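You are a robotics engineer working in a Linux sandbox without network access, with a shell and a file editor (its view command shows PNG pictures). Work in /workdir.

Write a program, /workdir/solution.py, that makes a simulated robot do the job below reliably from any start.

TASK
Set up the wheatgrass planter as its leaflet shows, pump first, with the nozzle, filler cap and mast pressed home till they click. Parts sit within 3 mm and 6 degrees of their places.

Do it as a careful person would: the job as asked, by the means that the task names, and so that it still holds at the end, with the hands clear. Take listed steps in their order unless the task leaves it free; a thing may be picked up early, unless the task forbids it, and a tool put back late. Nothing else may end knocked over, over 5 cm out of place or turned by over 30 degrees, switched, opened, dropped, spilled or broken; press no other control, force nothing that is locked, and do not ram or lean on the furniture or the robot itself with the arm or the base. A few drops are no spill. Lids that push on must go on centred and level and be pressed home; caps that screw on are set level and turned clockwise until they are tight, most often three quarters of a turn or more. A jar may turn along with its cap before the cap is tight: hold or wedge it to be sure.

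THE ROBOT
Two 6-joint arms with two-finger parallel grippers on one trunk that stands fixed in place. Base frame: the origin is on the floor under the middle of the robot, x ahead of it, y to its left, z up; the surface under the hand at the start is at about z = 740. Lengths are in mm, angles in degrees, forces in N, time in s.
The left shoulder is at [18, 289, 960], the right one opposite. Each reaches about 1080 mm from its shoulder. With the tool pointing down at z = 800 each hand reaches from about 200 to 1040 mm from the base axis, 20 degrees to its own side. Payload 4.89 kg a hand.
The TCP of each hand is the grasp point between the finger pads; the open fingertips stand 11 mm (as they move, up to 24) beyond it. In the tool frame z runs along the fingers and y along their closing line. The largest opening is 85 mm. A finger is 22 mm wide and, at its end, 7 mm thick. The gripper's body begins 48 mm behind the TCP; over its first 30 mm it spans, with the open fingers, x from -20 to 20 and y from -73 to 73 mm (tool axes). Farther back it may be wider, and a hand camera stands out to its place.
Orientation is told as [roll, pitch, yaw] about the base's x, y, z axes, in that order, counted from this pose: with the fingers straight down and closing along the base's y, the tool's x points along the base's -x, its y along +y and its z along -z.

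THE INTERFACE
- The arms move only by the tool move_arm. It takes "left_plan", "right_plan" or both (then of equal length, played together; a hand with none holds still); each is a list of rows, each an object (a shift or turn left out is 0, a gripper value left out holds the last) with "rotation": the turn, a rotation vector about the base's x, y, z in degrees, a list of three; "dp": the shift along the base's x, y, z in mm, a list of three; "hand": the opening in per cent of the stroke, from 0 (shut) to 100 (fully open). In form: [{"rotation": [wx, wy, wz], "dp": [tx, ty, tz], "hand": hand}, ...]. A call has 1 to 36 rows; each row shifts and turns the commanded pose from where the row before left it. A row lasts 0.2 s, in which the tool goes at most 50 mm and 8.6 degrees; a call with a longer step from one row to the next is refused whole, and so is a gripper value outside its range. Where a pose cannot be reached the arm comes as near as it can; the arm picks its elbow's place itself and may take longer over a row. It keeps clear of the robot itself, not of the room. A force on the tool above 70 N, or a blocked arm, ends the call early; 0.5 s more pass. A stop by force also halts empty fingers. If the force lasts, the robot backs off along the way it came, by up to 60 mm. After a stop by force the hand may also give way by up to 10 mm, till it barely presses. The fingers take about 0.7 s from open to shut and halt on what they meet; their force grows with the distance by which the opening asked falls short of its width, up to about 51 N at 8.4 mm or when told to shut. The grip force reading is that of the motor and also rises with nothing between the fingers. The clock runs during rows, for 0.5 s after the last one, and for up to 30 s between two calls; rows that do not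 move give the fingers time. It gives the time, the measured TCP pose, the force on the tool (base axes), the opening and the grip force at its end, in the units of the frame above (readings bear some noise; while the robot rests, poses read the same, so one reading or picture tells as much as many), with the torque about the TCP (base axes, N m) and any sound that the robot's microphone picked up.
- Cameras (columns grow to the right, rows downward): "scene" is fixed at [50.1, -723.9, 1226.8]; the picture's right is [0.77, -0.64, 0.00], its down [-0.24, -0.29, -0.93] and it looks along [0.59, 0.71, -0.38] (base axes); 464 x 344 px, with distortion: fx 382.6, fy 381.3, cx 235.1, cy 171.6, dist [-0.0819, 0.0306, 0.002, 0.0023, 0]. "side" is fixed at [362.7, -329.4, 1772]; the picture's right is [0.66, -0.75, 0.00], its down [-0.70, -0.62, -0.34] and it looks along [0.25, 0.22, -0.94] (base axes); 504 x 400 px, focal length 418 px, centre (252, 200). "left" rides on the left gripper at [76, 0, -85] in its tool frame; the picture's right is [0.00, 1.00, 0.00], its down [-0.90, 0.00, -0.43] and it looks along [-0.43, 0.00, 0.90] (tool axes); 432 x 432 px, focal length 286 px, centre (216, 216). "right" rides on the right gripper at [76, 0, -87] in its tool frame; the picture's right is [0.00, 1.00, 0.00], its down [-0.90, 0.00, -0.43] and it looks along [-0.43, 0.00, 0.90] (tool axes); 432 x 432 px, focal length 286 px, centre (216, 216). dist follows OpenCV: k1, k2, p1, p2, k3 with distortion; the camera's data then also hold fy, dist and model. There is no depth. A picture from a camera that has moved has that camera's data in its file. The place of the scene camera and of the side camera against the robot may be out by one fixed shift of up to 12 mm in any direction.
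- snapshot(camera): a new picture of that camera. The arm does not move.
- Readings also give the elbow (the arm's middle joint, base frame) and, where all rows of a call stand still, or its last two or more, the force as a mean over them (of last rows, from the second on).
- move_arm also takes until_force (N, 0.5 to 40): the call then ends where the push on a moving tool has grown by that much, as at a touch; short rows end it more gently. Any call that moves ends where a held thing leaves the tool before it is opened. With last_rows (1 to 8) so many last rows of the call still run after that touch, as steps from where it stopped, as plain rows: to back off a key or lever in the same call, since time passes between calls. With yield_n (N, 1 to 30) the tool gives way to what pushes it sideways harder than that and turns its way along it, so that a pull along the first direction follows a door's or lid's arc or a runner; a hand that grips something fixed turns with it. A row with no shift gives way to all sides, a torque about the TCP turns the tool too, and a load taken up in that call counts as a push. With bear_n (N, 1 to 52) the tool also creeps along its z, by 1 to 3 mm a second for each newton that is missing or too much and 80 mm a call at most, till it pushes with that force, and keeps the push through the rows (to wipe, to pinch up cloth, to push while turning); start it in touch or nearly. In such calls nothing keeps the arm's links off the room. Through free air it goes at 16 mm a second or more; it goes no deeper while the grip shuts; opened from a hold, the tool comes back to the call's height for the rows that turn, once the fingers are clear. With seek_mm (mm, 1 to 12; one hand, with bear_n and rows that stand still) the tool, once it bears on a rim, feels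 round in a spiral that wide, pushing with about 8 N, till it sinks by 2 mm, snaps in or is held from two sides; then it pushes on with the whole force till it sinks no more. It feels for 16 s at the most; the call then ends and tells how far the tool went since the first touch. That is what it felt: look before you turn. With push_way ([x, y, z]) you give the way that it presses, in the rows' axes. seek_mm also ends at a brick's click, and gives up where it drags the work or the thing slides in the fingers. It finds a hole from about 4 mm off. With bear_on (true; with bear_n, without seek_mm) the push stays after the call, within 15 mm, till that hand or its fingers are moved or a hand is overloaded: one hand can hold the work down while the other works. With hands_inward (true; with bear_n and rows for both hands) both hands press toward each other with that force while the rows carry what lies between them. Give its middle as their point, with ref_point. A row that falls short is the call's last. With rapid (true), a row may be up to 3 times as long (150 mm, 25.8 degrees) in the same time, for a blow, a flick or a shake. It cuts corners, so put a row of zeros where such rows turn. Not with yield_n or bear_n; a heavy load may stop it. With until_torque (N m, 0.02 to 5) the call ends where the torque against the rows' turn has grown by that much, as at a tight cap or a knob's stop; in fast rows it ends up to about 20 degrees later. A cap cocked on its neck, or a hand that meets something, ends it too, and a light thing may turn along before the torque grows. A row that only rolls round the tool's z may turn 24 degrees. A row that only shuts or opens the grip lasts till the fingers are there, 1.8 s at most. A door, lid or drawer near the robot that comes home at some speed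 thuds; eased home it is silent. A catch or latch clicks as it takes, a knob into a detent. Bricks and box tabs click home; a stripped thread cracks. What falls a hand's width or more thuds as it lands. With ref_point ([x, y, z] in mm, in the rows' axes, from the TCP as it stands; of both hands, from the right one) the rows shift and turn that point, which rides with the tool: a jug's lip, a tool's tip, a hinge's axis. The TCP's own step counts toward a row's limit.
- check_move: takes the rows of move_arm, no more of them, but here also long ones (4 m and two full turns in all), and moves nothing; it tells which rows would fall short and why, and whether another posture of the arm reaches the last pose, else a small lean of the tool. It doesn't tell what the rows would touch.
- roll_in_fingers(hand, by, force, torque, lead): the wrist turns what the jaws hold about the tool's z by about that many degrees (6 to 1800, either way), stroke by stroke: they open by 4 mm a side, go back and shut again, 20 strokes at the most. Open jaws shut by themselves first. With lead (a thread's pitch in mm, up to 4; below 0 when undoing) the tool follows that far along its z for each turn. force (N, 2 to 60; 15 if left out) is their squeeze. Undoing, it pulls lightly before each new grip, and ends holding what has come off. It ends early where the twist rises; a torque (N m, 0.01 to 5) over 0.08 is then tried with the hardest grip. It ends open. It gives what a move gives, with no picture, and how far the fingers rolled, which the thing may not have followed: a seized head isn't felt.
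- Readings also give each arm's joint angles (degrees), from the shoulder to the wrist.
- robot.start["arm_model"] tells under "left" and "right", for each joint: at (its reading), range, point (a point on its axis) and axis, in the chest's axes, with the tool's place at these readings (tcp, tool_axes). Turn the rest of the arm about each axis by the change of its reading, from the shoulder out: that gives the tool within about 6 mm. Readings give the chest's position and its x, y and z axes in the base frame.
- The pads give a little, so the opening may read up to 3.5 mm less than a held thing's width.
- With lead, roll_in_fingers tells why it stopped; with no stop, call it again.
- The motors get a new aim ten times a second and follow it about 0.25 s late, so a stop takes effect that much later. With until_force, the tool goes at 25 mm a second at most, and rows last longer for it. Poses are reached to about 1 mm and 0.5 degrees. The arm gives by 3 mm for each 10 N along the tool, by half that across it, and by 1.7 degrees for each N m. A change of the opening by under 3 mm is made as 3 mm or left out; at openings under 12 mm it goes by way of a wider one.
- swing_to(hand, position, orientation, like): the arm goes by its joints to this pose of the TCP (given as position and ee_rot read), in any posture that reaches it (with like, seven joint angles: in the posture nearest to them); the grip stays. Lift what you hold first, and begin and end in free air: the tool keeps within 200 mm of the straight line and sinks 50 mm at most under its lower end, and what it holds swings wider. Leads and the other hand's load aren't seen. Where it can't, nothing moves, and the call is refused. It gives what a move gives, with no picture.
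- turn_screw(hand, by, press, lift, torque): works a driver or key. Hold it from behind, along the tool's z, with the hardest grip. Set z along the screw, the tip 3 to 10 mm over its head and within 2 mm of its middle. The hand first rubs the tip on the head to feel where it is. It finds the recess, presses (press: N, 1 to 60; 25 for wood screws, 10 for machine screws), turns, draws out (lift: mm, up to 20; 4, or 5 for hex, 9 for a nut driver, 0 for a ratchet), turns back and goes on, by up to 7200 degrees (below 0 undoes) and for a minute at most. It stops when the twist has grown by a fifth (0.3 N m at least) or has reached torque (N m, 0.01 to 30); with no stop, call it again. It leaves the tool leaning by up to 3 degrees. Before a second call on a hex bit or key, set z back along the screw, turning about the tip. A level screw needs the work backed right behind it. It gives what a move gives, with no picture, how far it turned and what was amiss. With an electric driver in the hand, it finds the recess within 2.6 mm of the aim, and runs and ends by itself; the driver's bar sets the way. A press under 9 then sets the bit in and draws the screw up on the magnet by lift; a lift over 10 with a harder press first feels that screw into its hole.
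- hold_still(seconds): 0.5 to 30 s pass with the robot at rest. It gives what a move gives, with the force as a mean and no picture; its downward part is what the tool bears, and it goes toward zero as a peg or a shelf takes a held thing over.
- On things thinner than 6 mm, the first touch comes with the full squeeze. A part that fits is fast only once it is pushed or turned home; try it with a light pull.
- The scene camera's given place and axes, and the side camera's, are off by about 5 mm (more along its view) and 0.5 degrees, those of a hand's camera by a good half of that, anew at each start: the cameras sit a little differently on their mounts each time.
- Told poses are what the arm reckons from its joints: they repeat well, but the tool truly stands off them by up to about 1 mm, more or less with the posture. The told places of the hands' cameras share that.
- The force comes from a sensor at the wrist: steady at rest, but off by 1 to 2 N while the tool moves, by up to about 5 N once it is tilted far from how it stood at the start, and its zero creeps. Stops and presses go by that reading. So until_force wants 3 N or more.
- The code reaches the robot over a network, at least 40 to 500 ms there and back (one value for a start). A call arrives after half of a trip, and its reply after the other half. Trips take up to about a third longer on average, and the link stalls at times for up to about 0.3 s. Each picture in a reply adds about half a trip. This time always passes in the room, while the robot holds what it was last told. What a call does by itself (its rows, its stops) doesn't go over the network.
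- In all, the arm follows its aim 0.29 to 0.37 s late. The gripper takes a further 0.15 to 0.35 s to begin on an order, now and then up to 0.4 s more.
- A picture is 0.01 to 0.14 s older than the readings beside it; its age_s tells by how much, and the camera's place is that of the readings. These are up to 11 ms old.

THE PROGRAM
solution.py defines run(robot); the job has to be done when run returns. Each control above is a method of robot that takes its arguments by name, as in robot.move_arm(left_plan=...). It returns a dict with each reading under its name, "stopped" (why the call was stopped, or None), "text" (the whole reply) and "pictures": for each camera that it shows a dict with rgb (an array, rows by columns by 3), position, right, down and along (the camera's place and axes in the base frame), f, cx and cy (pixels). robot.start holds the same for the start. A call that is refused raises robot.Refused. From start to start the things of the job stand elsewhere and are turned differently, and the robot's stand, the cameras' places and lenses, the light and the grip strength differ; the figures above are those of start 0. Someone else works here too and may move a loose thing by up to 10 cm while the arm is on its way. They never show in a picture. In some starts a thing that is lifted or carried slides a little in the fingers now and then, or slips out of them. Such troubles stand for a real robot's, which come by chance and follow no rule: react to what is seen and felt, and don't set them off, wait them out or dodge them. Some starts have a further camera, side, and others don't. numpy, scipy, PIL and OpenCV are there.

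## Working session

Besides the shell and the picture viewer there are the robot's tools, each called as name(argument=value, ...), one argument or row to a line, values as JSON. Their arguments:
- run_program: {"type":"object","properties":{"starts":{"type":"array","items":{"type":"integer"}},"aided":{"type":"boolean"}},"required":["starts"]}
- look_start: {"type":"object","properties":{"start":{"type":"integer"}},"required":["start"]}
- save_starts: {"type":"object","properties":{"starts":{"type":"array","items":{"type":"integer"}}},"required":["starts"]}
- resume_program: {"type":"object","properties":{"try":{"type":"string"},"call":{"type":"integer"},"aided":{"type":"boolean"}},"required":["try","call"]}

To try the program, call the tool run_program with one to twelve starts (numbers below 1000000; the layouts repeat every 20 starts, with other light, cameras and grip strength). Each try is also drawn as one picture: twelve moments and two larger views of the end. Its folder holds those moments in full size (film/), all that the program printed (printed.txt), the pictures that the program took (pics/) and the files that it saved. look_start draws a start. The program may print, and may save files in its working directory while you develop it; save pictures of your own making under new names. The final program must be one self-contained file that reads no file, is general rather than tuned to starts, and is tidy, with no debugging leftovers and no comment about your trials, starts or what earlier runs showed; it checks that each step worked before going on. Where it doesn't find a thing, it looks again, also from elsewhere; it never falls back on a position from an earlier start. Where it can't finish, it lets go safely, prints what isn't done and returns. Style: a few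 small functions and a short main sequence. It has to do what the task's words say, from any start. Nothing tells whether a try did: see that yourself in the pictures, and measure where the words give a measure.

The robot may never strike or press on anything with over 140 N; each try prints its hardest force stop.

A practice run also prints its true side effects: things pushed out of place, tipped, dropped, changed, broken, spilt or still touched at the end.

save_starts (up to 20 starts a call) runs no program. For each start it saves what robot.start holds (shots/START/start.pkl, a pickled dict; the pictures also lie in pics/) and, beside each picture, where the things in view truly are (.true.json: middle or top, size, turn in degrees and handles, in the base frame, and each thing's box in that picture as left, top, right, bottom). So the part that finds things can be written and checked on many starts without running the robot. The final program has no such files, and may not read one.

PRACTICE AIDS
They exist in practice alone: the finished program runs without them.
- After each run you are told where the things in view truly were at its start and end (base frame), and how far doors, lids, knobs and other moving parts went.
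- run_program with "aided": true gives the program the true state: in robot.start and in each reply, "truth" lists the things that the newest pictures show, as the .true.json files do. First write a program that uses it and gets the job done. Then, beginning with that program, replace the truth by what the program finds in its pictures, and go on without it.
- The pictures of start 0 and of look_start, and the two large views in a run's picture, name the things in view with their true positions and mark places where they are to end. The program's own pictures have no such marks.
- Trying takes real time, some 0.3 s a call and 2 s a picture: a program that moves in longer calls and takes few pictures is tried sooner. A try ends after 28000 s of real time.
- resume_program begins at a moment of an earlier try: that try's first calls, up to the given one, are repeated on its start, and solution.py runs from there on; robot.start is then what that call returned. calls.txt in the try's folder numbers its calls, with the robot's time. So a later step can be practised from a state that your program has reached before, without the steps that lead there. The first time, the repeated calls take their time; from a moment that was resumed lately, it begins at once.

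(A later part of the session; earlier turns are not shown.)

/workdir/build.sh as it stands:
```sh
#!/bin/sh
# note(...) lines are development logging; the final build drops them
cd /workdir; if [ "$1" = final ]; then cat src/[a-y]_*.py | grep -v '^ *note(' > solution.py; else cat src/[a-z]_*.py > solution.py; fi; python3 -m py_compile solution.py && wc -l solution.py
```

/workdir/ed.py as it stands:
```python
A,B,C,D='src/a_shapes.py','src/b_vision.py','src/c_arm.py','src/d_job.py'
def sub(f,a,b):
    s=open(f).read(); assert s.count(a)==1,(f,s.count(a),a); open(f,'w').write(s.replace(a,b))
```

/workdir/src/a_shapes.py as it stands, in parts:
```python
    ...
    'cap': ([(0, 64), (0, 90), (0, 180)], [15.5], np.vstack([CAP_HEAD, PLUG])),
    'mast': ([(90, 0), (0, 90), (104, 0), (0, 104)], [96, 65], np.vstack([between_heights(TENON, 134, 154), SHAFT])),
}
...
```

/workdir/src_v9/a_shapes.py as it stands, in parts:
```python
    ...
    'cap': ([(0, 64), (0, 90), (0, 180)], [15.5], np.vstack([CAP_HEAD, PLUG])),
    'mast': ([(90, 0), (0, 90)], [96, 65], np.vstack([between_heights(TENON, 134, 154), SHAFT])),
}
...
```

```bash
cd /workdir; sed -n 1,370p src/d_job.py
```

```text
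# ---------------------------------------------------------------- the room

def gaps(boxes, at, points):
    """For each box of a hand that comes down from above, the distance to the nearest of some points."""
    points = points[np.linalg.norm(points[:, :2] - at[:2, 3], axis=1) < 230]
    if tilt_of(at) > 10:
        points = np.vstack([points - UP * depth for depth in (0, 20, 45, 90, 160)])
    local = (points - at[:3, 3]) @ at[:3, :3]
    beyond = np.maximum(np.maximum(boxes[:, None, ::2] - local, (local - boxes[:, None, 1::2]) * (1, 1, 0)), 0)
    return np.linalg.norm(beyond, axis=2).min(1, initial=99)


def covered(parts, points, margin=0.):
    """Which points lie over or next to one of some parts."""
    inside = np.zeros(len(points), bool)
    for part in parts:
        frame = np.linalg.inv(pose(part.at[:3, 3], yaw_of(part.at)))
        extent, offsets = apply(frame, part.points())[:, :2], apply(frame, points)[:, :2]
        inside |= ((offsets > extent.min(0) - margin) & (offsets < extent.max(0) + margin)).all(1)
    return inside


class Room:
    """What is known of the table and the things on it."""

    def __init__(self):
        self.table = 740.
        self.tank = None
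        self.loose = []
        self.fitted = []        # parts with their poses in the planter's frame
        self.clutter = np.zeros((0, 3))
        self.laid = []          # the poses in which parts were set aside
        self.ghosts = []        # where a part seemed to be, but was not when seen from near

    @property
    def decked(self):
        return any(part.name == 'deck' for part in self.fitted)

    def to_do(self):
        return [(name, seat) for name, seat in STEPS if not any(np.allclose(part.at[:3, 3], seat) for part in self.fitted)]

    def parts(self):
        planter = [] if self.tank is None else [Part('tank', self.tank)]
        return planter + [part.under(self.tank) for part in self.fitted] + self.loose

    def obstacles(self, but=None):
        points = np.vstack([np.zeros((0, 3))] + [part.points() for part in self.parts() if part is not but])
        return np.unique((points / 2).round() * 2, axis=0)

    def clearance(self, points, but=None):
        """The level distance from each point to the nearest thing."""
        return KDTree(np.vstack([self.obstacles(but), self.clutter])[:, :2]).query(points[..., :2])[0]

    def risk(self, boxes, at, obstacles, wanted):
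        """A cost that is 1 for a touch and falls by the factor e for each wanted gap."""
        return (np.exp(-gaps(boxes, at, obstacles) / wanted).max()
                + np.exp(-gaps(boxes, at, self.clutter) / 12).sum() / 30)

    def stock(self, views):
        """Finds the tank and the loose parts, and marks what else stands on the table."""
        for name in ('tank', 'leaflet', 'mast in foot', 'hood', 'pot', 'pod', 'dome', 'float', 'cap', 'nozzle', 'pump'):
            count = max(sum(name == step for step, _ in STEPS), 1)
            hits = search(name, stances(name, self.table), TABLE, views, count,
                          lambda points: covered(self.parts(), points, 4))
            found = [Part(name, at) for value, at in hits if value > .4]
            note(name, ' '.join('%.2f' % value for value, _ in hits))
            if name != 'tank':
                self.loose += found
            elif found:
                self.tank = found[0].at
            else:
                raise Trouble('the tank is not to be seen')
        grid = np.stack(np.meshgrid(np.arange(280, 1120, 6), np.arange(-560, 620, 6), [self.table]), -1).reshape(-1, 3)
        self.clutter = grid[cluttered(views, grid) & ~covered(self.parts(), grid, 22)]
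        self.clutter[:, 2] += np.where(self.clutter[:, 0] > self.loose[0].at[0, 3] + 60, 270, 155)
        for part in [part for part in self.loose if part.name == 'mast in foot']:
            part.name = 'foot'
            self.loose.append(Part('mast', part.at @ IN_FOOT))

    def within(self, points):
        """Which points lie well in or over the tank with its socket."""
        points = apply(np.linalg.inv(self.tank), points)[..., :2]
        return np.any([((points > top[:, :2].min(0) + 3) & (points < top[:, :2].max(0) - 3)).all(-1)
                       for top in (BRIM, BOSS)], 0)

    def beside_planter(self, views):
        """The views without those parts of the table that the planter hides."""
        bodies = [apply(self.tank, points) for points in [BRIM[:, :3], BOSS[:, :3], *map(Part.points, self.fitted)]]
        return [view.without(bodies) for view in views]

    def credit(self, at):
        """What speaks for or against a sighting, apart from the pictures."""
        return (.15 * any(apart(at, place) < 20 for place in self.laid[-1:])
                - .1 * sum(apart(at, ghost) < 50 for ghost in self.ghosts)
                - .02 * min((np.linalg.norm(self.clutter[:, :2] - at[:2, 3], axis=1) < 20).sum(), 15))

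    def spot(self, name, area, views):
        """The best score for a part that is not accounted for, on the table or in the planter, and that part."""
        known = [part for part in self.parts() if part.name == name]
        others = [part for part in self.loose if {part.name, name} != {'foot', 'mast'}]
        bases = [stances(name, self.table, True)] + [stances(name, self.table + IN_FOOT[2, 3])] * (name == 'mast')
        outside = [hit for ways in bases for hit in search(name, ways, area, self.beside_planter(views), 3,
                                                           lambda points: covered(others, points, -4) | self.within(points))]
        levels = [70] if self.decked else [4, 40] if name == 'nozzle' else [4]
        inside = search(ON_DECK.get(name, name), [at for z in levels for at in stances(name, self.table + z, True)],
                        area, views, 1, lambda points: covered(known, points) | ~self.within(points))
        hits = [hit for hit in outside if self.within(Part(name, hit[1]).points()).mean() < .05] + inside
        hits = [(value + self.credit(at), at) for value, at in hits]
        note('  spot', name, [(round(value, 2), at[:3, 3].round(), round(tilt_of(at))) for value, at in hits])
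        value, at = max(hits, key=lambda hit: hit[0], default=(0, None))
        return value, Part(name, at, views)

    def free_places(self, near, side, wanted):
        """A few places with a wanted radius of bare table, on the left (1) or the right (-1) side."""
        grid = np.stack(np.meshgrid(np.arange(360, 900, 30), self.tank[1, 3] + np.arange(-360, 300, 30)), -1).reshape(-1, 2)
        grid = grid[grid[:, 1] * side > -130]
        free = self.clearance(grid)
        merit = np.minimum(free, wanted) - np.linalg.norm(grid - near[:2, 3], axis=1) / 20
        places = [(value, pose((*place, self.table))) for value, place, gap in zip(merit, grid, free) if gap > 45]
        return [at for _, at in distinct(places, 5, 80, 360)]

    def way_out(self, part):
        """The shift along the table that gives a part most room."""
        pulls = np.array([apply(pose(yaw=yaw), (length, 0, 0)) for yaw in range(0, 360, 15) for length in (30, 60, 90)])
        points = part.points()
        swept = points + pulls[:, None, None] * np.linspace(.2, 1, 8)[:, None, None]
        merit = (np.minimum(self.clearance(points.mean(0) + pulls, part), 90) - np.linalg.norm(pulls, axis=1) / 20
                 + 10 * np.minimum(self.clearance(swept, part).min((1, 2)), 8))
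        return pulls[merit.argmax()]


# ---------------------------------------------------------------- ways to hold a part

MOST_LEAN = 56


def sag(at, width, boxes=slice(None)):
    """The height of the lowest corner of the hand."""
    return min(apply(at, corners(box))[:, 2].min() for box in hand_boxes(width)[boxes])


def holds(part):
    """Frames in a part at which it can be held, with y along the closing line, each with the width there."""
    kind = part.kind
    if part.upright:
        return ([(pose(kind.grip, yaw), kind.width) for yaw in range(0, 360, 180 if kind.period else 10)]
                + [(pose(grip, yaw), width) for grip, width in CROSSWISE.get(part.name, ()) for yaw in (90, 270)])
    _, heights, shape = FALLEN[part.name]
    frames = [pose(UP * height, yaw) for height in heights for yaw in range(0, 360, 90 if kind.period else 10)]
    return [(frame, np.ptp(between_heights(shape, frame[2, 3] - 14, frame[2, 3] + 14)[:, :3] @ frame[:3, 1]))
            for frame in frames if abs((part.at @ frame)[2, 1]) < .05]


def rough_holds(part):
    """Upright frames at which the fingers get round a fallen part in any way, to take it out of a corner."""
    points = part.points()
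    for yaw in range(0, 360, 15):
        frame = pose((points.min(0) + points.max(0)) / 2, yaw)
        x, y, _ = apply(np.linalg.inv(frame), points).T
        for shift in range(-16, 17, 8):
            between = y[np.abs(x - shift) < 9]
            if len(between) and .9 * np.ptp(y) < np.ptp(between) < 62:
                yield frame @ pose((shift, (between.min() + between.max()) / 2, 0)), np.ptp(between)


def grasps(part):
    """The hand's poses that hold a part, each with the width between the fingers."""
    depth, leans = (0, range(-32, 33, 8)) if part.upright else (7, range(-180, 180, 5))
    floor = part.points()[:, 2].min() + (part.kind.grip[2] if part.upright else 1.5)
    ways = [(part.at @ frame, width, leans) for frame, width in holds(part)]
    if not part.upright:
        ways += [(frame, width, range(-30, 31, 15)) for frame, width in rough_holds(part)]
    for frame, width, leans in ways:
        for lean in leans:
            at = frame @ pose(turn=(0, lean, 0)) @ pose(UP * (fingertip(width) - depth))
            if tilt_of(at) < MOST_LEAN and sag(at, width) > floor - 10:
                yield moved(at, UP * max(floor - sag(at, width), 0)), width


def askew(load):
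    """Whether the fingers do not close square to a part's axis, so that it may turn between them."""
    return abs(load.at[1, 2]) > .05


def footing(load, width, slack=0):
    """The most upright pose in which the hand can leave its load on the plane z = 0, or None."""
    if askew(load):
        return moved(load.at, -UP * min(load.points()[:, 2].min(), sag(pose(), width) - 1))
    for tilt in (0, 90, -90, 180) if load.name in FALLEN else (0,):
        rest = resting(load.name, tilt * load.at[1, :3])
        hand = rest @ np.linalg.inv(load.at)
        if tilt_of(hand) < MOST_LEAN + slack and sag(hand, width) > (-7 if tilt else 1) - slack:
            return moved(rest, UP * max(1 - sag(hand, width), 0))
    return None


def fit_to_place(load):
    """Whether a part can go to its seat as it is held; only the tall ones leave room for a leaning hand."""
    crosswise = load.name in CROSSWISE and abs(load.at[1, 1]) < .5
    return not crosswise and tilt_of(load.at) < (MOST_LEAN if load.name in ('deck', 'mast', 'hood') else 10)


# ---------------------------------------------------------------- the job

SPARE_ATTEMPTS = 20
PROBES = [np.zeros(3)] + [apply(pose(yaw=yaw), (radius, 0, 0))
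                          for radius in (1, 2) for yaw in (0, 180, 60, 240, 120, 300)]


class Job:
    def __init__(self, robot):
        self.arms = [Arm(robot, side) for side in ('left', 'right')]
        self.arm = self.arms[0]     # the one at work
        self.room = Room()

    # ------------------------------------------------------------ getting about

    def park(self, arm):
        arm.rise(self.room.table + 290 if self.room.tank is None else self.room.table + 240)
        arm.move(pose((430, 430 * arm.sign, self.room.table + 300)))

    def use(self, arm):
        """Makes an arm the one at work, with the other one out of its way."""
        if arm is not self.arm:
            self.park(self.arm)
        self.arm = arm
        return arm

    def travel(self, goal, opening=None):
        """Goes up, across and down to a goal by a way that clears all things."""
        arm, routes = self.arm, []
        boxes, obstacles, start = hand_boxes(opening or arm.opening), self.room.obstacles(), arm.aim
        if arm.load:
            boxes = np.vstack([boxes, np.stack([arm.load.points().min(0), arm.load.points().max(0)], 1).ravel()])
        near = min(start[0, 3], goal[0, 3])
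        for extra in range(0, 240, 20):
            height = max(start[2, 3], goal[2, 3]) + extra
            up, over = (arm.drawn_in(moved(at, UP * (height - at[2, 3]))) for at in (start, goal))
            for via in ([], [moved(at, (near - at[0, 3], 0, 0)) for at in (up, over) if at[0, 3] > near + 40]):
                way = [up, *via, over]
                risks = [self.room.risk(boxes, at, obstacles, 8) + (arm.wrist(at)[1] < arm.FOLDED - 20)
                         for a, b in zip(way, way[1:]) for at in arm.between(a, b, np.linspace(0, 1, 14))]
                routes.append((max(risks) + np.mean(risks) + extra / 600 + .02 * len(via), way))
            if extra / 600 > min(cost for cost, _ in routes):
                break
        way = min(routes, key=lambda route: route[0])[1]
        if way[0][2, 3] > start[2, 3] + 70 and apart(way[0], start) > 1:
            way.insert(0, arm.drawn_in(moved(start, UP * 60)))
        last = len(way)
        if way[-1][2, 3] > goal[2, 3] + 70 and apart(way[-1], goal) > 1:
            way.append(arm.drawn_in(moved(goal, UP * 60)))
        if self.room.risk(boxes, goal, obstacles, 8) < .1:
            arm.move(*way, goal, opening=opening)
        else:
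            arm.move(*way[:last], opening=opening)
            arm.move(*way[last:], goal, until_force=8)

    # ------------------------------------------------------------ finding things

    def sweep(self, arm, again):
        """Pictures of an arm's half of the table; a second sweep takes them from other places."""
        views = []
        self.use(arm).rise(self.room.table + 290)
        for x, y, pitch in ((400, 40, 0), (400, 230, 0), (600, 230, 0), (800, 230, -8), (600, 40, 0)):
            at = pose((x - 60 * again, 50 + (y + 90 * again) * arm.sign, self.room.table + 290), 0, (0, pitch, 0))
            arm.move(arm.drawn_in(at), opening=85)
            views.append(arm.look())
        return views

    def look_at(self, point, distance, yaw=0, pitch=0):
        """A picture with a point a little above its middle."""
        at = pose(yaw=yaw, turn=(0, pitch, 0))
        offset = np.array([76, 0, -86]) + np.array([-.34, 0, .94]) * distance
        self.travel(self.arm.drawn_in(moved(at, point + apply(at, offset))))
        return self.arm.look()

    def look_around(self, near, shifts=((10, -60), (10, 60))):
        """Pictures of what lies around a place."""
        views = []
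        for shift in shifts:
            at = pose((*(near[:2, 3] + shift), self.room.table + 240))
            self.travel(self.arm.drawn_in(at), None if self.arm.load else 85)
            views.append(self.arm.look())
        return views

    def feel_table(self, deck):
        """Measures the table's height by a light touch on the deck's handle."""
        arm, top = self.arm, deck @ pose((*HANDLE, KINDS['deck'].height + fingertip(0)))
        arm.move(moved(top, UP * 170), moved(top, UP * 12), opening=0)
        if arm.lower(24, 4):
            self.room.table = deck[2, 3] + arm.at[2, 3] - top[2, 3]
        arm.move(moved(top, UP * 200), opening=85)

    def survey(self, again=False):
        """Calibrates both cameras on the deck and finds all things."""
        room, views, deck = self.room, [], None
        self.park(self.arms[1])
        for arm in self.arms:
            sweep = self.sweep(arm, again)
            if deck is None:
                hits = search('deck', stances('deck', room.table), TABLE, sweep)
                if not hits or hits[0][0] < .25:
                    raise Trouble('the deck is not to be seen')
                deck = hits[0][1]
            close = [self.look_at(deck[:3, 3], *way) for way in ((330, 0, -28), (300, 80), (300, -80), (300,))]
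            if not views:
                deck = calibrate(sweep + close, deck, 10)[1]
                self.feel_table(deck)
                deck[2, 3] = room.table
            arm.mount, deck = calibrate(sweep + close, deck, 0)
            views += sweep
        room.loose = [Part('deck', deck)]
        note('table %.1f' % room.table, *[arm.mount.round(1) for arm in self.arms])
        room.stock(views)

    def lookouts(self, near):
        """Pictures to search, each set with its area: around a place, around the planter, the whole table."""
        if near is not None:
            yield self.look_around(near), around(near, 160)
        ring = (-10, -150), (170, -150), (170, 150), (-10, 150)
        yield self.look_around(self.room.tank, ring), around(self.room.tank, 240)
        for again in (True, False):
            arms = sorted(self.arms, key=lambda arm: arm is not self.arm)
            yield [view for arm in arms for view in self.sweep(arm, again)], TABLE

    def find(self, name, near=None):
        """Looks for a missing part, and for those near it that are no longer as they stood."""
        room, sightings = self.room, []
        for views, area in self.lookouts(near):
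            for other in [part for part in room.loose if near is not None and apart(part.at, near) < 110]:
                if score(other.shape, other.at, views) < .3:
                    room.loose.remove(other)
                    value, part = room.spot(other.name, around(other.at, 110), views)
                    room.loose.append(part if value > .5 else other)
            value, part = room.spot(name, area, views)
            if value > .6:
                break
            if value > .42:
                sightings.append((value - (0 if near is None else apart(part.at, near) / 2000), part))
        else:
            if not sightings:
                raise Trouble(f'the {name} is not to be seen')
            part = max(sightings, key=lambda sighting: sighting[0])[1]
        room.loose.append(part)
        return part

    def refind(self, part, view):
        """Updates a part's pose from a close picture; tells whether it is there."""
        room, views, name = self.room, part.views + [view], part.name
        if room.within(part.points().mean(0)):
            name = ON_DECK.get(name, name)
        elif part.views:
            views = room.beside_planter(views)
        bases = stances(part.name, part.points()[:, 2].min(), fallen=bool(part.views))
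        area = around(part.at, 14) if part.upright else around(pose(part.points().mean(0)), part.kind.height)
        others = [other for other in room.parts() if other.name == part.name and other is not part]
        for value, at in search(name, bases, area, views, 1, lambda points: covered(others, points)):
            seen = Part(name, at)
            hidden = views[-1].sees(view.project(seen.points())).mean() < .3
            note(f'  {part.name} close', round(value, 2), (at - part.at)[:2, 3].round(1), round(tilt_of(at)), 'hidden' if hidden else '')
            if value > .6 if hidden else value > .45 and score(seen.shape, at, views[-1:]) > .25:
                part.at, part.views = at, part.views and part.views + [view]
                return True
        return False

    def sight_planter(self, views, may_search=True):
        """Updates the planter's pose; if it is not where it stood, it is looked for."""
        room = self.room
```

```bash
cd /workdir; sed -n 370,724p src/d_job.py; cat src/z_dev.py; cat mkresume.py
```

```text
        room = self.room
        shape = np.vstack([RIM, placed(DECK_TOP, pose(UP * 62))]) if room.decked else RIM
        views = [view.without([part.under(room.tank).points() for part in room.fitted[3:]] + self.carried(view.hand))
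                 for view in views]
        tries = [room.tank]
        if not may_search:
            shifts = np.stack(np.meshgrid(np.arange(-120, 121, 6), np.arange(-120, 121, 6), [0.]), -1).reshape(-1, 3)
            for yaw in range(-32, 33, 4):
                turned = moved(room.tank, turn=(0, 0, yaw))
                tries.append(moved(turned, shifts[scores(placed(shape[::4], turned), shifts, views, 5).argmax()]))
        fits = [fit(shape, room.tank, views)] + [fit(shape, at, views, LEVEL, (10, 4, 2, 1.2)) for at in tries]
        value, at = max(((score(shape, at, views), at) for at in fits), key=lambda hit: hit[0])
        note(f'  planter {value:.2f}', (at - room.tank)[:2, 3].round(1), round(yaw_of(at), 1))
        if value > (.5 if may_search else .35):
            room.tank = at
        elif may_search:
            self.sight_planter(self.look_around(room.tank), False)
        else:
            raise Trouble('the planter is not to be seen')

    def sight_hole(self, name, view):
        """Corrects the aim by a narrow hole's own edge, since the deck has play, and by the float's tip."""
        arm, views = self.arm, [view.without(self.carried(view.hand))]
        hole = fit(NARROW[name], self.room.tank, views, LEVEL[:2])
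        note(f'  hole {score(NARROW[name], hole, views):.2f}', (hole - self.room.tank)[:2, 3].round(1))
        if score(NARROW[name], hole, views) > .5:
            self.room.tank = hole
        if name == 'float':
            tip = fit(STEM, arm.at @ arm.load.at, [view], LEVEL[:2])
            note(f'  tip {score(STEM, tip, [view]):.2f}', (tip - arm.at @ arm.load.at)[:2, 3].round(1))
            if score(STEM, tip, [view]) > .4:
                arm.load.at = np.linalg.inv(arm.at) @ tip

    def carried(self, hand):
        return [self.arm.load.under(hand).points()] if self.arm.load else []

    # ------------------------------------------------------------ picking

    def seatings(self, arm, load, seat):
        """The turns in which an arm can bring a load to its seat, each with the hand's pose there."""
        period = load.kind.period
        yaws = range(0, 360, period) if period else yaw_of(load.at) + np.arange(0, 360, 15)
        for yaw in yaws if fit_to_place(load) else ():
            at = self.room.tank @ pose(seat, yaw) @ np.linalg.inv(load.at)
            if arm.reaches(at):
                yield yaw, at

    def options(self, part, arm, failed=()):
        """The ways in which an arm can take a part, cheapest first: cost, pose, width and opening."""
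        options, obstacles = [], self.room.obstacles(part)
        for at, width in grasps(part):
            load = Part(part.name, np.linalg.inv(at) @ part.at)
            direct = any(self.seatings(arm, load, self.room.to_do()[0][1]))
            rest = pose() if direct else footing(load, width)
            if rest is not None and arm.reaches(at) and arm.reaches(moved(at, UP * 50)):
                cost = (tilt_of(at) / (25 if part.upright else 300) + abs(arm.winding(at)) / 2000
                        + .5 * (not direct) + tilt_of(rest) / 150 + .5 * askew(load)
                        + 2 * any(close_to(at, other, 8, 25) for other in failed)
                        + self.room.risk(*arm.forearm(at), obstacles, 12))
                if cost < min((option[0] for option in options), default=9) + .3:
                    options += [(cost + extra + 3 * self.room.risk(hand_boxes(width + spare), at, obstacles, 5),
                                 at, width, width + spare) for spare, extra in ((16, 0), (9, .2))]
        return sorted(options, key=lambda option: option[0])

    def plan_grasp(self, part, failed):
        """Chooses the arm and gives the cost, pose and opening of the safest way to take a part."""
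        arms = sorted(self.arms, key=lambda arm: arm.wrist(pose(part.at[:3, 3]))[1] - 60 * (arm is self.arm))
        for arm in arms:
            for cost, at, width, opening in self.options(part, arm, failed)[:24]:
                if self.use(arm).confirms(at):
                    note(f'  plan {cost:.2f} lean {tilt_of(at):.0f}')
                    return cost, at, opening
        raise Trouble(f'the {part.name} is out of reach')

    def grip(self, part, at, width):
        """Comes down around a part and shuts the fingers on it; tells whether they hold it."""
        arm, start, opening = self.arm, self.arm.aim, self.arm.opening
        arm.move(moved(at, UP * (start[2, 3] - at[2, 3])))
        if not arm.lower(start[2, 3] - at[2, 3]) or arm.at[2, 3] < at[2, 3] + 1.5:
            load = part.under(np.linalg.inv(arm.at))
            load.at[1, 3] -= (np.linalg.inv(arm.at) @ at)[1, 3]     # the fingers centre it
            for size in np.arange(width, 18 if askew(load) else width - 1, -3.5):
                arm.open_to(size - part.kind.squeeze)
                if arm.gripping:
                    break
            if arm.gripping and size - 4.5 < arm.opening < width + 3:
                arm.load = load
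                return True
            arm.open_to(opening)
        note('  grip failed', (arm.at - at)[:3, 3].round(1))
        arm.rise(start[2, 3])
        return False

    def approach(self, part, at, opening):
        """Brings the open hand over a part; tells whether the part is seen there."""
        clearance = part.points()[:, 2].max() + 14 - sag(at, opening, slice(1))
        try:
            self.travel(self.arm.drawn_in(moved(at, UP * clearance)), opening)
        except Blocked:
            note('  blocked', self.arm.at[:3, 3].round())
            self.arm.rise(self.arm.at[2, 3] + 60)
            return False
        return self.refind(part, self.arm.look())

    def drag(self, part):
        """Draws a flat part out of a corner, with the shut fingertips on its back."""
        arm, room, points = self.arm, self.room, part.points()
        pull, obstacles = room.way_out(part), room.obstacles(part)
        ways = [pose((*points.mean(0)[:2], points[:, 2].max()), yaw) @ pose(turn=(0, lean, 0)) @ pose(UP * fingertip(0))
                for yaw in range(0, 360, 15) for lean in (0, 20)]
        at = min(ways, key=lambda way: tilt_of(way) / 200 + sum(
            room.risk(hand_boxes(0), end, obstacles, 8) + (not arm.reaches(end)) for end in (way, moved(way, pull))))
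        note('  drag', pull.round(), round(tilt_of(at)), round(room.risk(hand_boxes(0), at, obstacles, 8), 2))
        self.travel(moved(at, UP * 20), 0)
        if arm.lower(32, 4) and arm.at[2, 3] < at[2, 3] + 14:
            arm.play([{'dp': (pull / 12).tolist()}] * 12, bear_n=6, push_way=[0, 0, -1])
        arm.rise(room.table + 190)

    def pick(self, part):
        room, failed = self.room, []
        for attempt in range(8):
            (cost, planned, opening), tilt = self.plan_grasp(part, failed), tilt_of(part.at)
            if part.name == 'mast' and not part.upright and cost > 2 and attempt % 3 < 2:
                self.drag(part)
            elif self.approach(part, planned, opening):
                at, width = min(grasps(part), key=lambda way: np.linalg.norm((way[0] - planned)[:3, 3])
                                + angle_between(way[0], planned) + 8 * askew(part.under(np.linalg.inv(way[0]))))
                if not close_to(at, planned, 6, 15) or abs(tilt_of(part.at) - tilt) > 20:
                    continue
                if self.grip(part, at, width):
                    room.loose.remove(part)
                    room.ghosts = []
                    return
            else:
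                room.ghosts.append(part.at)
            failed.append(planned)
            room.loose.remove(part)
            part = self.find(part.name, part.at)
        raise Trouble(f'the {part.name} could not be taken')

    def set_aside(self):
        """Puts the load on a free place of the table, as upright as the hand can bring it; gives its pose."""
        arm, room, load, options = self.arm, self.room, self.arm.load, []
        rest, obstacles, opening = footing(load, arm.opening, 2), room.obstacles(), arm.opening + 14
        wanted, reach = (65, 100) if askew(load) else (130, 1000)    # a poor hold does not last far
        for place in room.free_places(arm.at, arm.sign, wanted) if rest is not None else []:
            for yaw in range(0, 360, 30):
                part = Part(load.name, place @ pose(yaw=yaw) @ rest)
                at = part.at @ np.linalg.inv(load.at)
                if arm.reaches(moved(at, UP * 80)) and arm.reaches(at) and arm.reaches(pose(place[:3, 3] + UP * 120)):
                    cost = (room.risk(hand_boxes(opening), at, obstacles, 12) + room.risk(*arm.forearm(at), obstacles, 12)
                            + apart(at, arm.at) / reach + abs(arm.winding(at) - arm.winding(arm.at)) / 900)
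                    if not part.upright:    # it should lie so that it can be stood up next, and not as before
                        cost += min((option[0] for option in self.options(part, arm)), default=9)
                        cost += .5 * sum(apart(part.at, earlier) < 120 and part.at[:3, 2] @ earlier[:3, 2] > .7
                                         for earlier in room.laid)
                    options.append((cost, at, part))
        for cost, at, part in sorted(options, key=lambda option: option[0])[:24]:
            if arm.confirms(at):
                note(f'  aside {cost:.2f}', part.at[:3, 3].round(), round(tilt_of(part.at)), round(tilt_of(at)))
                self.travel(moved(at, UP * 25))
                arm.lower(27 if part.upright else 25, 4)
                arm.open_to(opening)
                arm.rise(at[2, 3] + 80)
                room.laid.append(part.at)
                return part.at
        raise Trouble(f'there is no room to put the {load.name} down')

    # ------------------------------------------------------------ placing

    def plan_place(self, seat):
        """The load with that pose in the planter's frame which leaves most room for the hand, or None."""
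        arm, room, obstacles = self.arm, self.room, self.room.obstacles()
        options = [(room.risk(hand_boxes(arm.opening + 8), at, obstacles, 3)
                    + abs(wrap(yaw_of(at) - yaw_of(room.tank))) / 500, yaw)
                   for yaw, at in self.seatings(arm, arm.load, seat)]
        return Part(arm.load.name, pose(seat, min(options)[1])) if options else None

    def regard_load(self, view):
        """Corrects the load's pose for a slide between the fingers."""
        arm = self.arm
        shape, at = TENON if arm.load.name == 'mast' else arm.load.kind.shape, arm.at @ arm.load.at
        seen = fit(shape, at, [view], LOOSE[2:3], (10, 3, 1.5))
        before, after = score(shape, at, [view]), score(shape, seen, [view])
        note('  HELD', arm.load.at.round(3).tolist())
        note(f'  held {before:.2f} {after:.2f} {seen[2, 3] - at[2, 3]:.1f}')
        if abs(seen[2, 3] - at[2, 3]) > 2 and after > max(before + .15, .45):
            arm.load.at = np.linalg.inv(arm.at) @ seen

    def seat_pose(self, target, rise=0.):
        """The hand's pose with the load in its seat, or that far over it."""
        return moved(self.room.tank @ target.at @ np.linalg.inv(self.arm.load.at), UP * rise)

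    def gap(self, target):
        return self.arm.at[2, 3] - self.seat_pose(target)[2, 3]

    def aim_at(self, target):
        """Brings the load over its seat, after a look at both."""
        arm, entry = self.arm, target.kind.entry
        rise = max(entry + 25, self.room.table + 190 - self.seat_pose(target)[2, 3])
        self.travel(arm.drawn_in(self.seat_pose(target, rise)))
        view = arm.look()
        self.regard_load(view)
        if target.name != 'hood':
            self.sight_planter([view])
        if target.name in NARROW:
            self.sight_hole(target.name, view)
        if apart(arm.at, self.seat_pose(target)) > 5:
            self.travel(self.seat_pose(target, entry + 25))

    def insert(self, target):
        """Lowers the load into its seat by touch, trying around it if it catches; tells whether it is in."""
        arm, kind = self.arm, target.kind
        arm.clicked, inside = False, 12 if kind.clicks else min(kind.entry / 2, 10)
        for shift in PROBES:
            start = moved(self.seat_pose(target, kind.entry + 10), shift)
            arm.move(moved(start, UP * (arm.at[2, 3] - start[2, 3])), start)
            touched = arm.lower(kind.entry + 20)
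            note('  touch', touched, (arm.at - self.seat_pose(target))[:3, 3].round(1))
            if not touched or self.gap(target) > kind.entry + 10:
                return False
            if self.gap(target) > (inside if kind.clicks else 2.5):
                arm.press(kind.nudge)
                note('  press', (arm.at - self.seat_pose(target))[:3, 3].round(1))
            if self.gap(target) > inside:
                self.regard_load(arm.look())
            if self.gap(target) <= inside:
                return True
            arm.rise(start[2, 3])
        return False

    def press_home(self, target):
        """Presses a part down with the shut fingertips; tells whether it has clicked or is down."""
        arm = self.arm
        top = pose(apply(self.room.tank @ target.at, UP * (target.kind.height + fingertip(0))), yaw_of(arm.at))
        for force in (44, 52) if target.kind.clicks else (20,):
            arm.move(moved(top, UP * 45), moved(top, UP * 22), opening=0)
            arm.lower(26)
            if target.kind.clicks or arm.at[2, 3] > top[2, 3] + 1:
                arm.press(force)
            note('  top press', arm.clicked, (arm.at - top)[:3, 3].round(1))
            gap = arm.at[2, 3] - top[2, 3]
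            arm.rise(max(self.room.table + 190, top[2, 3] + 45))
            if arm.clicked:
                break
        return arm.clicked or gap < 2

    def is_seated(self, target, views):
        shape, at = SEATED.get(target.name, target.kind.shape), self.room.tank @ target.at
        if target.name == 'pod':    # its brown is lost against the pot, but its seeds are not
            note('  seated', shows(views, apply(at, SEEDS), 'yellow').mean().round(2))
            return shows(views, apply(at, SEEDS), 'yellow').mean() > .1
        seen = fit(shape, at, views, LEVEL[:3 if target.kind.period else 2], (3, 1.5))
        note(f'  seated {score(shape, seen, views):.2f}', (seen - at)[:2, 3].round(1))
        return score(shape, seen, views) > .5 and close_to(seen, at, 4, 6)

    def verify(self, part, views):
        """Strikes a fitted part off unless the views, or else new ones from above, show it in its seat."""
        if not self.is_seated(part, views):
            views = self.look_around(self.room.tank @ part.at)
            self.sight_planter(views)
            if not self.is_seated(part, views):
                self.room.fitted.remove(part)
        return part in self.room.fitted

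    def bring_in(self, target):
        """Gets the load into its seat, with a new look at the planter if need be; tells whether it is in."""
        for _ in range(2):
            with suppress(Blocked):
                self.aim_at(target)
                if self.insert(target):
                    return True
            self.arm.rise(self.arm.at[2, 3] + target.kind.entry + 25)
            self.sight_planter(self.look_around(self.room.tank), False)
        return False

    def leave(self, target):
        """Presses the load home if it is to click and lets go; tells whether it is seen in its seat."""
        arm, room, kind = self.arm, self.room, target.kind
        if kind.clicks:
            arm.press(35)
            note('  push', arm.clicked, (arm.at - self.seat_pose(target))[:3, 3].round(1))
        arm.open_to(arm.opening + 8)
        arm.rise(max(room.table + 190, (room.tank @ target.at)[2, 3] + kind.height + 55))
        if (kind.clicks or target.name == 'hood') and not (arm.clicked or self.press_home(target)):
            return False
        room.fitted.append(target)
        view = arm.look()
        if target.name not in ('mast', 'hood'):
            self.sight_planter([view])
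        return self.verify(target, [view])

    def install(self, name, seat):
        """Makes one attempt at fitting a part; if it fails, the part is looked for again."""
        room = self.room
        known = [part for part in room.loose if part.name == name]
        known.sort(key=lambda part: (not room.within(part.at[:3, 3]), not part.upright, part.at[1, 3]))
        self.pick(known[0] if known else self.find(name))
        try:
            target = self.plan_place(seat)
            if target is None or not self.bring_in(target):
                self.find(name, self.set_aside())
            elif not self.leave(target):
                self.find(name, room.tank @ target.at)
        except Dropped as drop:
            note('  dropped at', drop.at[:3, 3].round())
            if room.decked and apart(drop.at, room.tank) < 250:
                self.review()
            self.find(name, drop.at)

    def review(self):
        """Looks the planter over from the front, and strikes off the parts that have left their seats."""
        room = self.room
        views = [self.look_at(apply(room.tank, UP * 90), 320, yaw, -20) for yaw in (-15, 15)]
        self.sight_planter(views)
        for part in [part for part in room.fitted if part.name in ('dome', 'float', 'cap')]:
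            if not self.verify(part, views):
                self.find(part.name, room.tank @ part.at)

    def assemble(self):
        """Goes through the leaflet's steps, always taking the first one that is not done."""
        for _ in range(len(self.room.to_do()) + SPARE_ATTEMPTS):
            if not self.room.to_do():
                return
            if self.room.to_do()[0][0] == 'mast':   # after it the hand no longer gets at the deck
                self.review()
            note(*self.room.to_do()[0])
            self.install(*self.room.to_do()[0])

    def stand_clear(self, errors):
        """Puts down what the hand still holds and takes the arm away."""
        with suppress(*errors):
            if self.arm.load:
                self.set_aside()
        with suppress(*errors):
            if self.arm.load:
                self.arm.lower(self.arm.at[2, 3] - self.room.table)
                self.arm.open_to(self.arm.opening + 14)
            self.park(self.arm)


def run(robot):
    job, errors = Job(robot), (Trouble, robot.Refused)
    for setbacks in range(3):
        try:
            if job.room.tank is None:
                job.survey(again=setbacks % 2)
            job.assemble()
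            break
        except errors as trouble:
            print(f'Setback: {trouble}.')
        finally:
            job.stand_clear(errors)
    left = ', '.join(name for name, _ in job.room.to_do())
    print(f'Not in place: {left}.' if left else 'The planter is set up.')


# ---- development harness (not in the final file)
import json as _json, time as _time, traceback as _tb, builtins as _b
_run = run
_log = []
def print(*a):
    _log.append(' '.join(str(x) for x in a).replace('np.float64', '').replace('array', ''))
note = print
class _Spy:
    def __init__(s, robot):
        s.r, s.start, s.Refused, s.n, s.calls = robot, robot.start, robot.Refused, 0, []
    def __getattr__(s, name):
        def call(**kw):
            r = getattr(s.r, name)(**kw); s.n += 1
            keep = {k: v for k, v in r.items() if k not in ('pictures', 'text', 'chest axes', 'chest position') and 'elbow' not in k}
            s.calls.append(dict(n=s.n, name=name, log=len(_log), kw={k: (len(v) if 'plan' in k else v) for k, v in kw.items()},
                dp=[np.sum([r.get('dp', (0, 0, 0)) for r in v], 0).round(2) for k, v in kw.items() if 'plan' in k], **keep))
            if name == 'snapshot': _log.append('    [pic %d %s]' % (s.n, kw['camera']))
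            if r.get('heard') or (r.get('stopped') and 'until_force' not in kw): _log.append('    [%d heard %s; stopped %s]' % (s.n, r.get('heard'), r.get('stopped')))
            return r
        return call
import pickle as _pk
_views = []
_look = Arm.look
def _look2(self):
    v = _look(self); _views.append(dict(n=self.robot.n, side=self.side, hand=self.at, opening=self.opening, mount=self.mount, room=_pk.dumps([(p.name, p.at) for p in _job[0].room.parts()]), table=_job[0].room.table)); return v
Arm.look = _look2
_job = []
_init = Job.__init__
def _init2(self, robot):
    _init(self, robot); _job.append(self)
Job.__init__ = _init2
def run(robot):
    spy = _Spy(robot); t0 = _time.time()
    try:
        _run(spy)
    except Exception:
        _log.append(_tb.format_exc())
    _json.dump(spy.calls, open('calls.json', 'w'), default=lambda o: np.asarray(o).tolist())
    _pk.dump(dict(views=_views, mounts={a.side: a.mount for a in _job[0].arms}, clutter=_job[0].room.clutter, table=_job[0].room.table), open('views.pkl', 'wb'))
    open('log.txt', 'w').write('\n'.join(_log) + '\n')
    _b.print('\n'.join([l for l in _log if not l.startswith('    [pic')][-2:]), '| calls', spy.n, 'real %.0f s' % (_time.time() - t0))
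DROP_TEST = False
_SKIP = ()
def _drop_test(robot):
    """full job in which each part is let go once on its way to the planter"""
    job = Job(robot); job.survey(); room = job.room
    rng = np.random.default_rng(int(abs(robot.start['left_position'][0]) * 1000 + robot.start['pictures']['left']['rgb'].sum()) % 100000); res = []
    done, t0 = set(), _time.time()
    def aim_at(target):
        arm, key = job.arm, (target.name, *target.at[:3, 3].round())
        if key not in done and target.name not in _SKIP and rng.random() < .7:
            done.add(key)
            goal = job.seat_pose(target); way = (goal - arm.aim)[:3, 3] * (1, 1, 0); share = rng.uniform(0, .25 if rng.random() < .8 or target.name in ('deck', 'hood') else 1)
            at = moved(arm.aim, way * share); at[2, 3] = max(room.table + 190, arm.aim[2, 3] + 115, goal[2, 3] + target.kind.entry + 25)
            step = unit(way) * min(rng.uniform(0, 35), np.linalg.norm(way) * min(share, 1.05 - share) / 3)
            job.travel(arm.drawn_in(moved(at, -3 * step)))
            load, arm.load = arm.load, None
            arm.play([{'dp': step.tolist()}, {'dp': step.tolist(), 'hand': min((arm.opening + 10) / .85, 100)}] + [{'dp': step.tolist()}] * 3)
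            note('  TESTDROP')
            raise Dropped(load.under(moved(arm.at, -step)))
        done.add(key)
        Job.aim_at(job, target)
    job.aim_at = aim_at
    count = {}
    while room.to_do() and _time.time() - t0 < 7000:
        name, seat = room.to_do()[0]; note(name, seat); count[name, seat] = count.get((name, seat), 0) + 1
        try:
            if count[name, seat] > 7: raise Trouble('too many attempts')
            job.install(name, seat)
        except (Trouble, robot.Refused) as e:
            if count[name, seat] <= 7 and (name, seat, 1) not in count:
                note('  SETBACK', e); count[name, seat, 1] = 1; job.stand_clear((Trouble, robot.Refused)); continue
            note('  FAILED', e); res.append(f'{name}:{robot.n}')
            room.loose = [p for p in room.loose if p.name != name or p.upright and not room.within(p.at[:3, 3]) and not p.views]
            STEPS[:] = [s for s in STEPS if s not in room.to_do() or s[1][:2] != seat[:2]]
            job.stand_clear((Trouble, robot.Refused))
            if name in ('deck', 'pump', 'nozzle') and not room.decked:
                room.fitted += [Part('nozzle', pose((*CRADLE, 34)))] * (2 - len(room.fitted))
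    note('result drops', sum('TESTDROP' in l for l in _log), 'failed', *res)
if DROP_TEST:
    _run = _drop_test
"""mkresume.py RUN CALL [RUN CALL ...]: src/z_resume.py restores the job's state after the drop at that call (delete the file afterwards)"""
from t1 import *
states=[]
for r,c in zip(sys.argv[1::2],map(int,sys.argv[2::2])):
    R=Run(r); n=min(n for n in R.V if n>c); v=R.view(n); room=roomof(R,v); call=R.calls[c-1]
    log=open(R.d+'/log.txt').read().split('\n'); name=[l.split()[0] for l in log[:call['log']+1] if l[:1].isalpha() and '(' in l][-1]
    side=R.V[n]['side']
    states.append(dict(time=call['time'],table=room.table,tank=room.tank.tolist(),clutter=room.clutter.round().tolist(),loose=[(p.name,p.at.tolist()) for p in room.loose],
        fitted=[(p.name,pose(min((s for nm,s in STEPS if nm==p.name),key=lambda s:np.linalg.norm(p.at[:3,3]-s)),yaw_of(p.at)).tolist()) for p in room.fitted],
        mounts={k:m.tolist() for k,m in R.p['mounts'].items()},name=name,side=side))
    print(r,name,side,[p.name for p in room.fitted],[p.name for p in room.loose])
open('src/z_resume.py','w').write('''
_STATES = %r
def _survey(self, again=False):
    s = min(_STATES, key=lambda s: abs(s['time'] - self.arm.robot.start['time'])); room = self.room
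    room.table, room.tank, room.clutter = s['table'], np.array(s['tank']), np.array(s['clutter'])
    room.loose, room.fitted = ([Part(n, np.array(at)) for n, at in s[k]] for k in ('loose', 'fitted'))
    for arm in self.arms:
        arm.mount = np.array(s['mounts'][arm.side])
        if arm.side == s['side']: self.arm = arm
    at = self.arm.at
    if room.decked and apart(at, room.tank) < 250: self.review()
    if s['name'] == room.to_do()[0][0]: self.find(s['name'], at)
Job.survey = _survey
''' % states)
```

```bash
cd /workdir; export OMP_NUM_THREADS=1 OPENBLAS_NUM_THREADS=1; python3 - <<'E'
from ed import *
sub(A, "([(90, 0), (0, 90), (104, 0), (0, 104)], [96, 65]", "([(90, 0), (0, 90)], [96, 65]")
E
python3 mkresume.py 031_start37 636 031_start21 724 031_start22 582 031_start20 638 && ./build.sh; ls runs | tail -20
```

```text
031_start37 mast left ['pump', 'nozzle', 'deck', 'pot', 'pot', 'pot', 'pot', 'pod', 'pod', 'pod', 'pod', 'dome', 'dome', 'dome', 'dome', 'float', 'cap'] ['leaflet', 'foot', 'hood']
031_start21 mast left ['pump', 'nozzle', 'deck', 'pot', 'pot', 'pot', 'pot', 'pod', 'pod', 'pod', 'pod', 'dome', 'dome', 'dome', 'dome', 'float', 'cap'] ['leaflet', 'foot', 'hood']
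031_start22 mast left ['pump', 'nozzle', 'deck', 'pot', 'pot', 'pot', 'pot', 'pod', 'pod', 'pod', 'pod', 'dome', 'dome', 'dome', 'dome', 'float', 'cap'] ['leaflet', 'foot', 'hood']
031_start20 float right ['pump', 'nozzle', 'deck', 'pot', 'pot', 'pot', 'pot', 'pod', 'pod', 'pod', 'pod', 'dome', 'dome', 'dome', 'dome', 'float'] ['leaflet', 'foot', 'hood', 'cap', 'mast']
1612 solution.py
029_start47
029_start48
029_start49
030_start28
030_start29
030_start31
030_start32
030_start33
030_start34
030_start35
030_start36
031_start20
031_start21
031_start22
031_start23
031_start24
031_start37
031_start38
031_start39
032_start23
```

resume_program(
  try="031_start37",
  call=636,
  aided=true,
)

```text
start 37: the program ran to its end; ended at 2104 s after 98 calls; force stops 0; side effects: none; picture: runs/033_start37/film.png
truly, at the start (base frame, mm): black water pump middle [722.0, -172.0, 759.0], turned 73.0 degrees; teal planter deck middle [734.0, 66.0, 755.0], turned -92.0 degrees; black net pot middle [431.0, 215.0, 761.0], turned -2.0 degrees; brown seed pod middle [696.0, -226.0, 764.0], turned 101.0 degrees; clear dome middle [486.0, 293.0, 757.0], turned -89.0 degrees; black net pot middle [559.0, -299.0, 761.0], turned 173.0 degrees; brown seed pod middle [455.0, -188.0, 764.0], turned -8.0 degrees; clear dome middle [440.0, 61.0, 757.0], turned -104.0 degrees; black net pot middle [720.0, -320.0, 761.0], turned 157.0 degrees; brown seed pod middle [781.0, -158.0, 764.0], turned -71.0 degrees; clear dome middle [571.0, 297.0, 757.0], turned -113.0 degrees; black net pot middle [440.0, -97.0, 761.0], turned 14.0 degrees; brown seed pod middle [443.0, -30.0, 764.0], turned 82.0 degrees; clear dome middle [336.0, 339.0, 757.0], turned 162.0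 degrees; red level float middle [381.0, -335.0, 767.0], turned -165.0 degrees; white lamp hood middle [763.0, 344.0, 750.0], turned -180.0 degrees
truly, at the end (base frame, mm): black water pump middle [555.0, 52.0, 764.0], turned 91.0 degrees; teal planter deck middle [578.0, 53.0, 817.0], turned -88.0 degrees; black net pot middle [589.0, 150.0, 801.0], turned 76.0 degrees; brown seed pod middle [588.0, 150.0, 807.0], turned 142.0 degrees; clear dome middle [591.0, 23.0, 830.0], turned 148.0 degrees; black net pot middle [590.0, 86.0, 801.0], turned -100.0 degrees; brown seed pod middle [595.0, -41.0, 807.0], turned -6.0 degrees; clear dome middle [595.0, -42.0, 830.0], turned -102.0 degrees; black net pot middle [595.0, -41.0, 801.0], turned -100.0 degrees; brown seed pod middle [592.0, 22.0, 807.0], turned -67.0 degrees; clear dome middle [589.0, 86.0, 830.0], turned -82.0 degrees; black net pot middle [592.0, 22.0, 801.0], turned -34.0 degrees; brown seed pod middle [590.0, 85.0, 807.0], turned 81.0 degrees; clear dome middle [588.0, 150.0, 830.0], turned 161.0 degrees; red level float middle [549.0, -11.0, 799.0], turned -164.0 degrees; white lamp hood middle [614.0, 53.0, 920.0], turned -88.0 degrees
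  seated 1.00 [0.8 0.2]
The planter is set up. | calls 98 real 693 s
```

```bash
cd /workdir; grep -v HELD runs/033_start37/log.txt | cut -c1-220
```

```text
    [pic 2 left]
    [pic 4 left]
  planter 0.97 [0.5 0.7] -0.2
  seated 0.85 [0.4 0.2]
  seated 0.87 [-0.8  0.6]
  seated 0.80 [-1.3 -0.5]
  seated 0.79 [-0.1 -0.1]
  seated 1.00 [ 2.4 -0.5]
  seated 0.94 [1.8 0.2]
    [pic 6 left]
    [pic 8 left]
  spot mast [((0.68), ([700.,  43., 747.]), 90), ((0.45), ([658.,  97., 740.]), 0), ((0.42), ([657., 101., 748.]), 0), ((0.31), ([679., 120., 748.]), 0), ((0.27), ([646., 166., 748.]), 0), ((0.49), ([644., 201., 817.]), 
    [pic 10 left]
    [pic 12 left]
  planter 0.97 [-0.1 -0.1] -0.2
  seated 0.84 [0.4 0.2]
  seated 0.85 [-0.9  0.7]
  seated 0.80 [-1.2 -0.3]
  seated 0.80 [-0.3  0.1]
  seated 0.99 [ 2.3 -0.5]
  seated 0.97 [ 1.9 -0. ]
mast (69, 0, 36)
  plan 3.21 lean 40
  drag [ 58. -16.   0.] 0 0.07
    [pic 20 left]
    [pic 22 left]
  spot mast [((0.76), ([758., 156., 747.]), 90), ((0.45), ([621., -87., 822.]), 90)]
  plan 1.14 lean 0
    [pic 25 left]
  mast close 0.84 [-130.2 -197.4] 0 hidden
  plan 0.19 lean 0
    [pic 28 left]
  mast close 0.47 [-10.5 140.6] 90 hidden
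    [pic 30 left]
    [pic 32 left]
  spot mast [((0.64), ([758., 156., 747.]), 90), ((0.21), ([642.,  21., 748.]), 0), ((0.37), ([638., 192., 822.]), 90)]
  plan 1.14 lean 0
    [pic 35 left]
  mast close 0.7 [-1.1 -0.2] 90 
  aside 0.54 [434. 119. 747.] 90 0
    [pic 44 left]
    [pic 46 left]
  spot mast [((0.92), ([434., 119., 747.]), 90), ((0.69), ([366.,   4., 747.]), 90), ((0.26), ([366.,  28., 740.]), 0), ((0.27), ([367.,  19., 748.]), 0), ((0.27), ([370.,  64., 748.]), 0), ((0.18), ([392.,  98., 748.]),
    [pic 48 left]
    [pic 50 left]
  planter 0.96 [ 0.1 -0.1] -0.2
  seated 0.81 [0.4 0.2]
  seated 0.84 [-0.8  0.6]
  seated 0.85 [-0.8 -0.2]
  seated 0.78 [-0.2 -0. ]
  seated 1.00 [ 2.3 -0.5]
  seated 0.96 [1.7 0.1]
mast (69, 0, 36)
  plan 0.16 lean 40
    [pic 54 left]
  mast close 0.76 [ 0.3 -0.2] 90 
    [pic 60 left]
  held 0.40 0.27 -0.6
  planter 0.82 [ 0.5 -0.7] -0.1
  touch True [-0.2  1.  31.4]
  press [-0.   0.9  1.2]
    [68 heard snap; stopped None]
  push True [ 0.6  0.8 -0.1]
    [pic 72 left]
  seated 0.01 [-0. -0.]
    [pic 74 left]
    [pic 76 left]
  planter 0.94 [3.1 3. ] 1.7
  seated 0.73 [ 0.1 -0.9]
hood (69, 0, 170)
  plan 0.07 lean 0
    [pic 79 left]
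  hood close 0.79 [ 0.5 -0.9] 0 
    [pic 85 left]
  held 0.10 0.11 -0.8
  touch True [-0.5 -0.6 18.9]
  press [ 0.9 -0.4  0.3]
  top press False [-1.4 -0.3  0.3]
    [pic 97 left]
  seated 1.00 [0.8 0.2]
The planter is set up.
```

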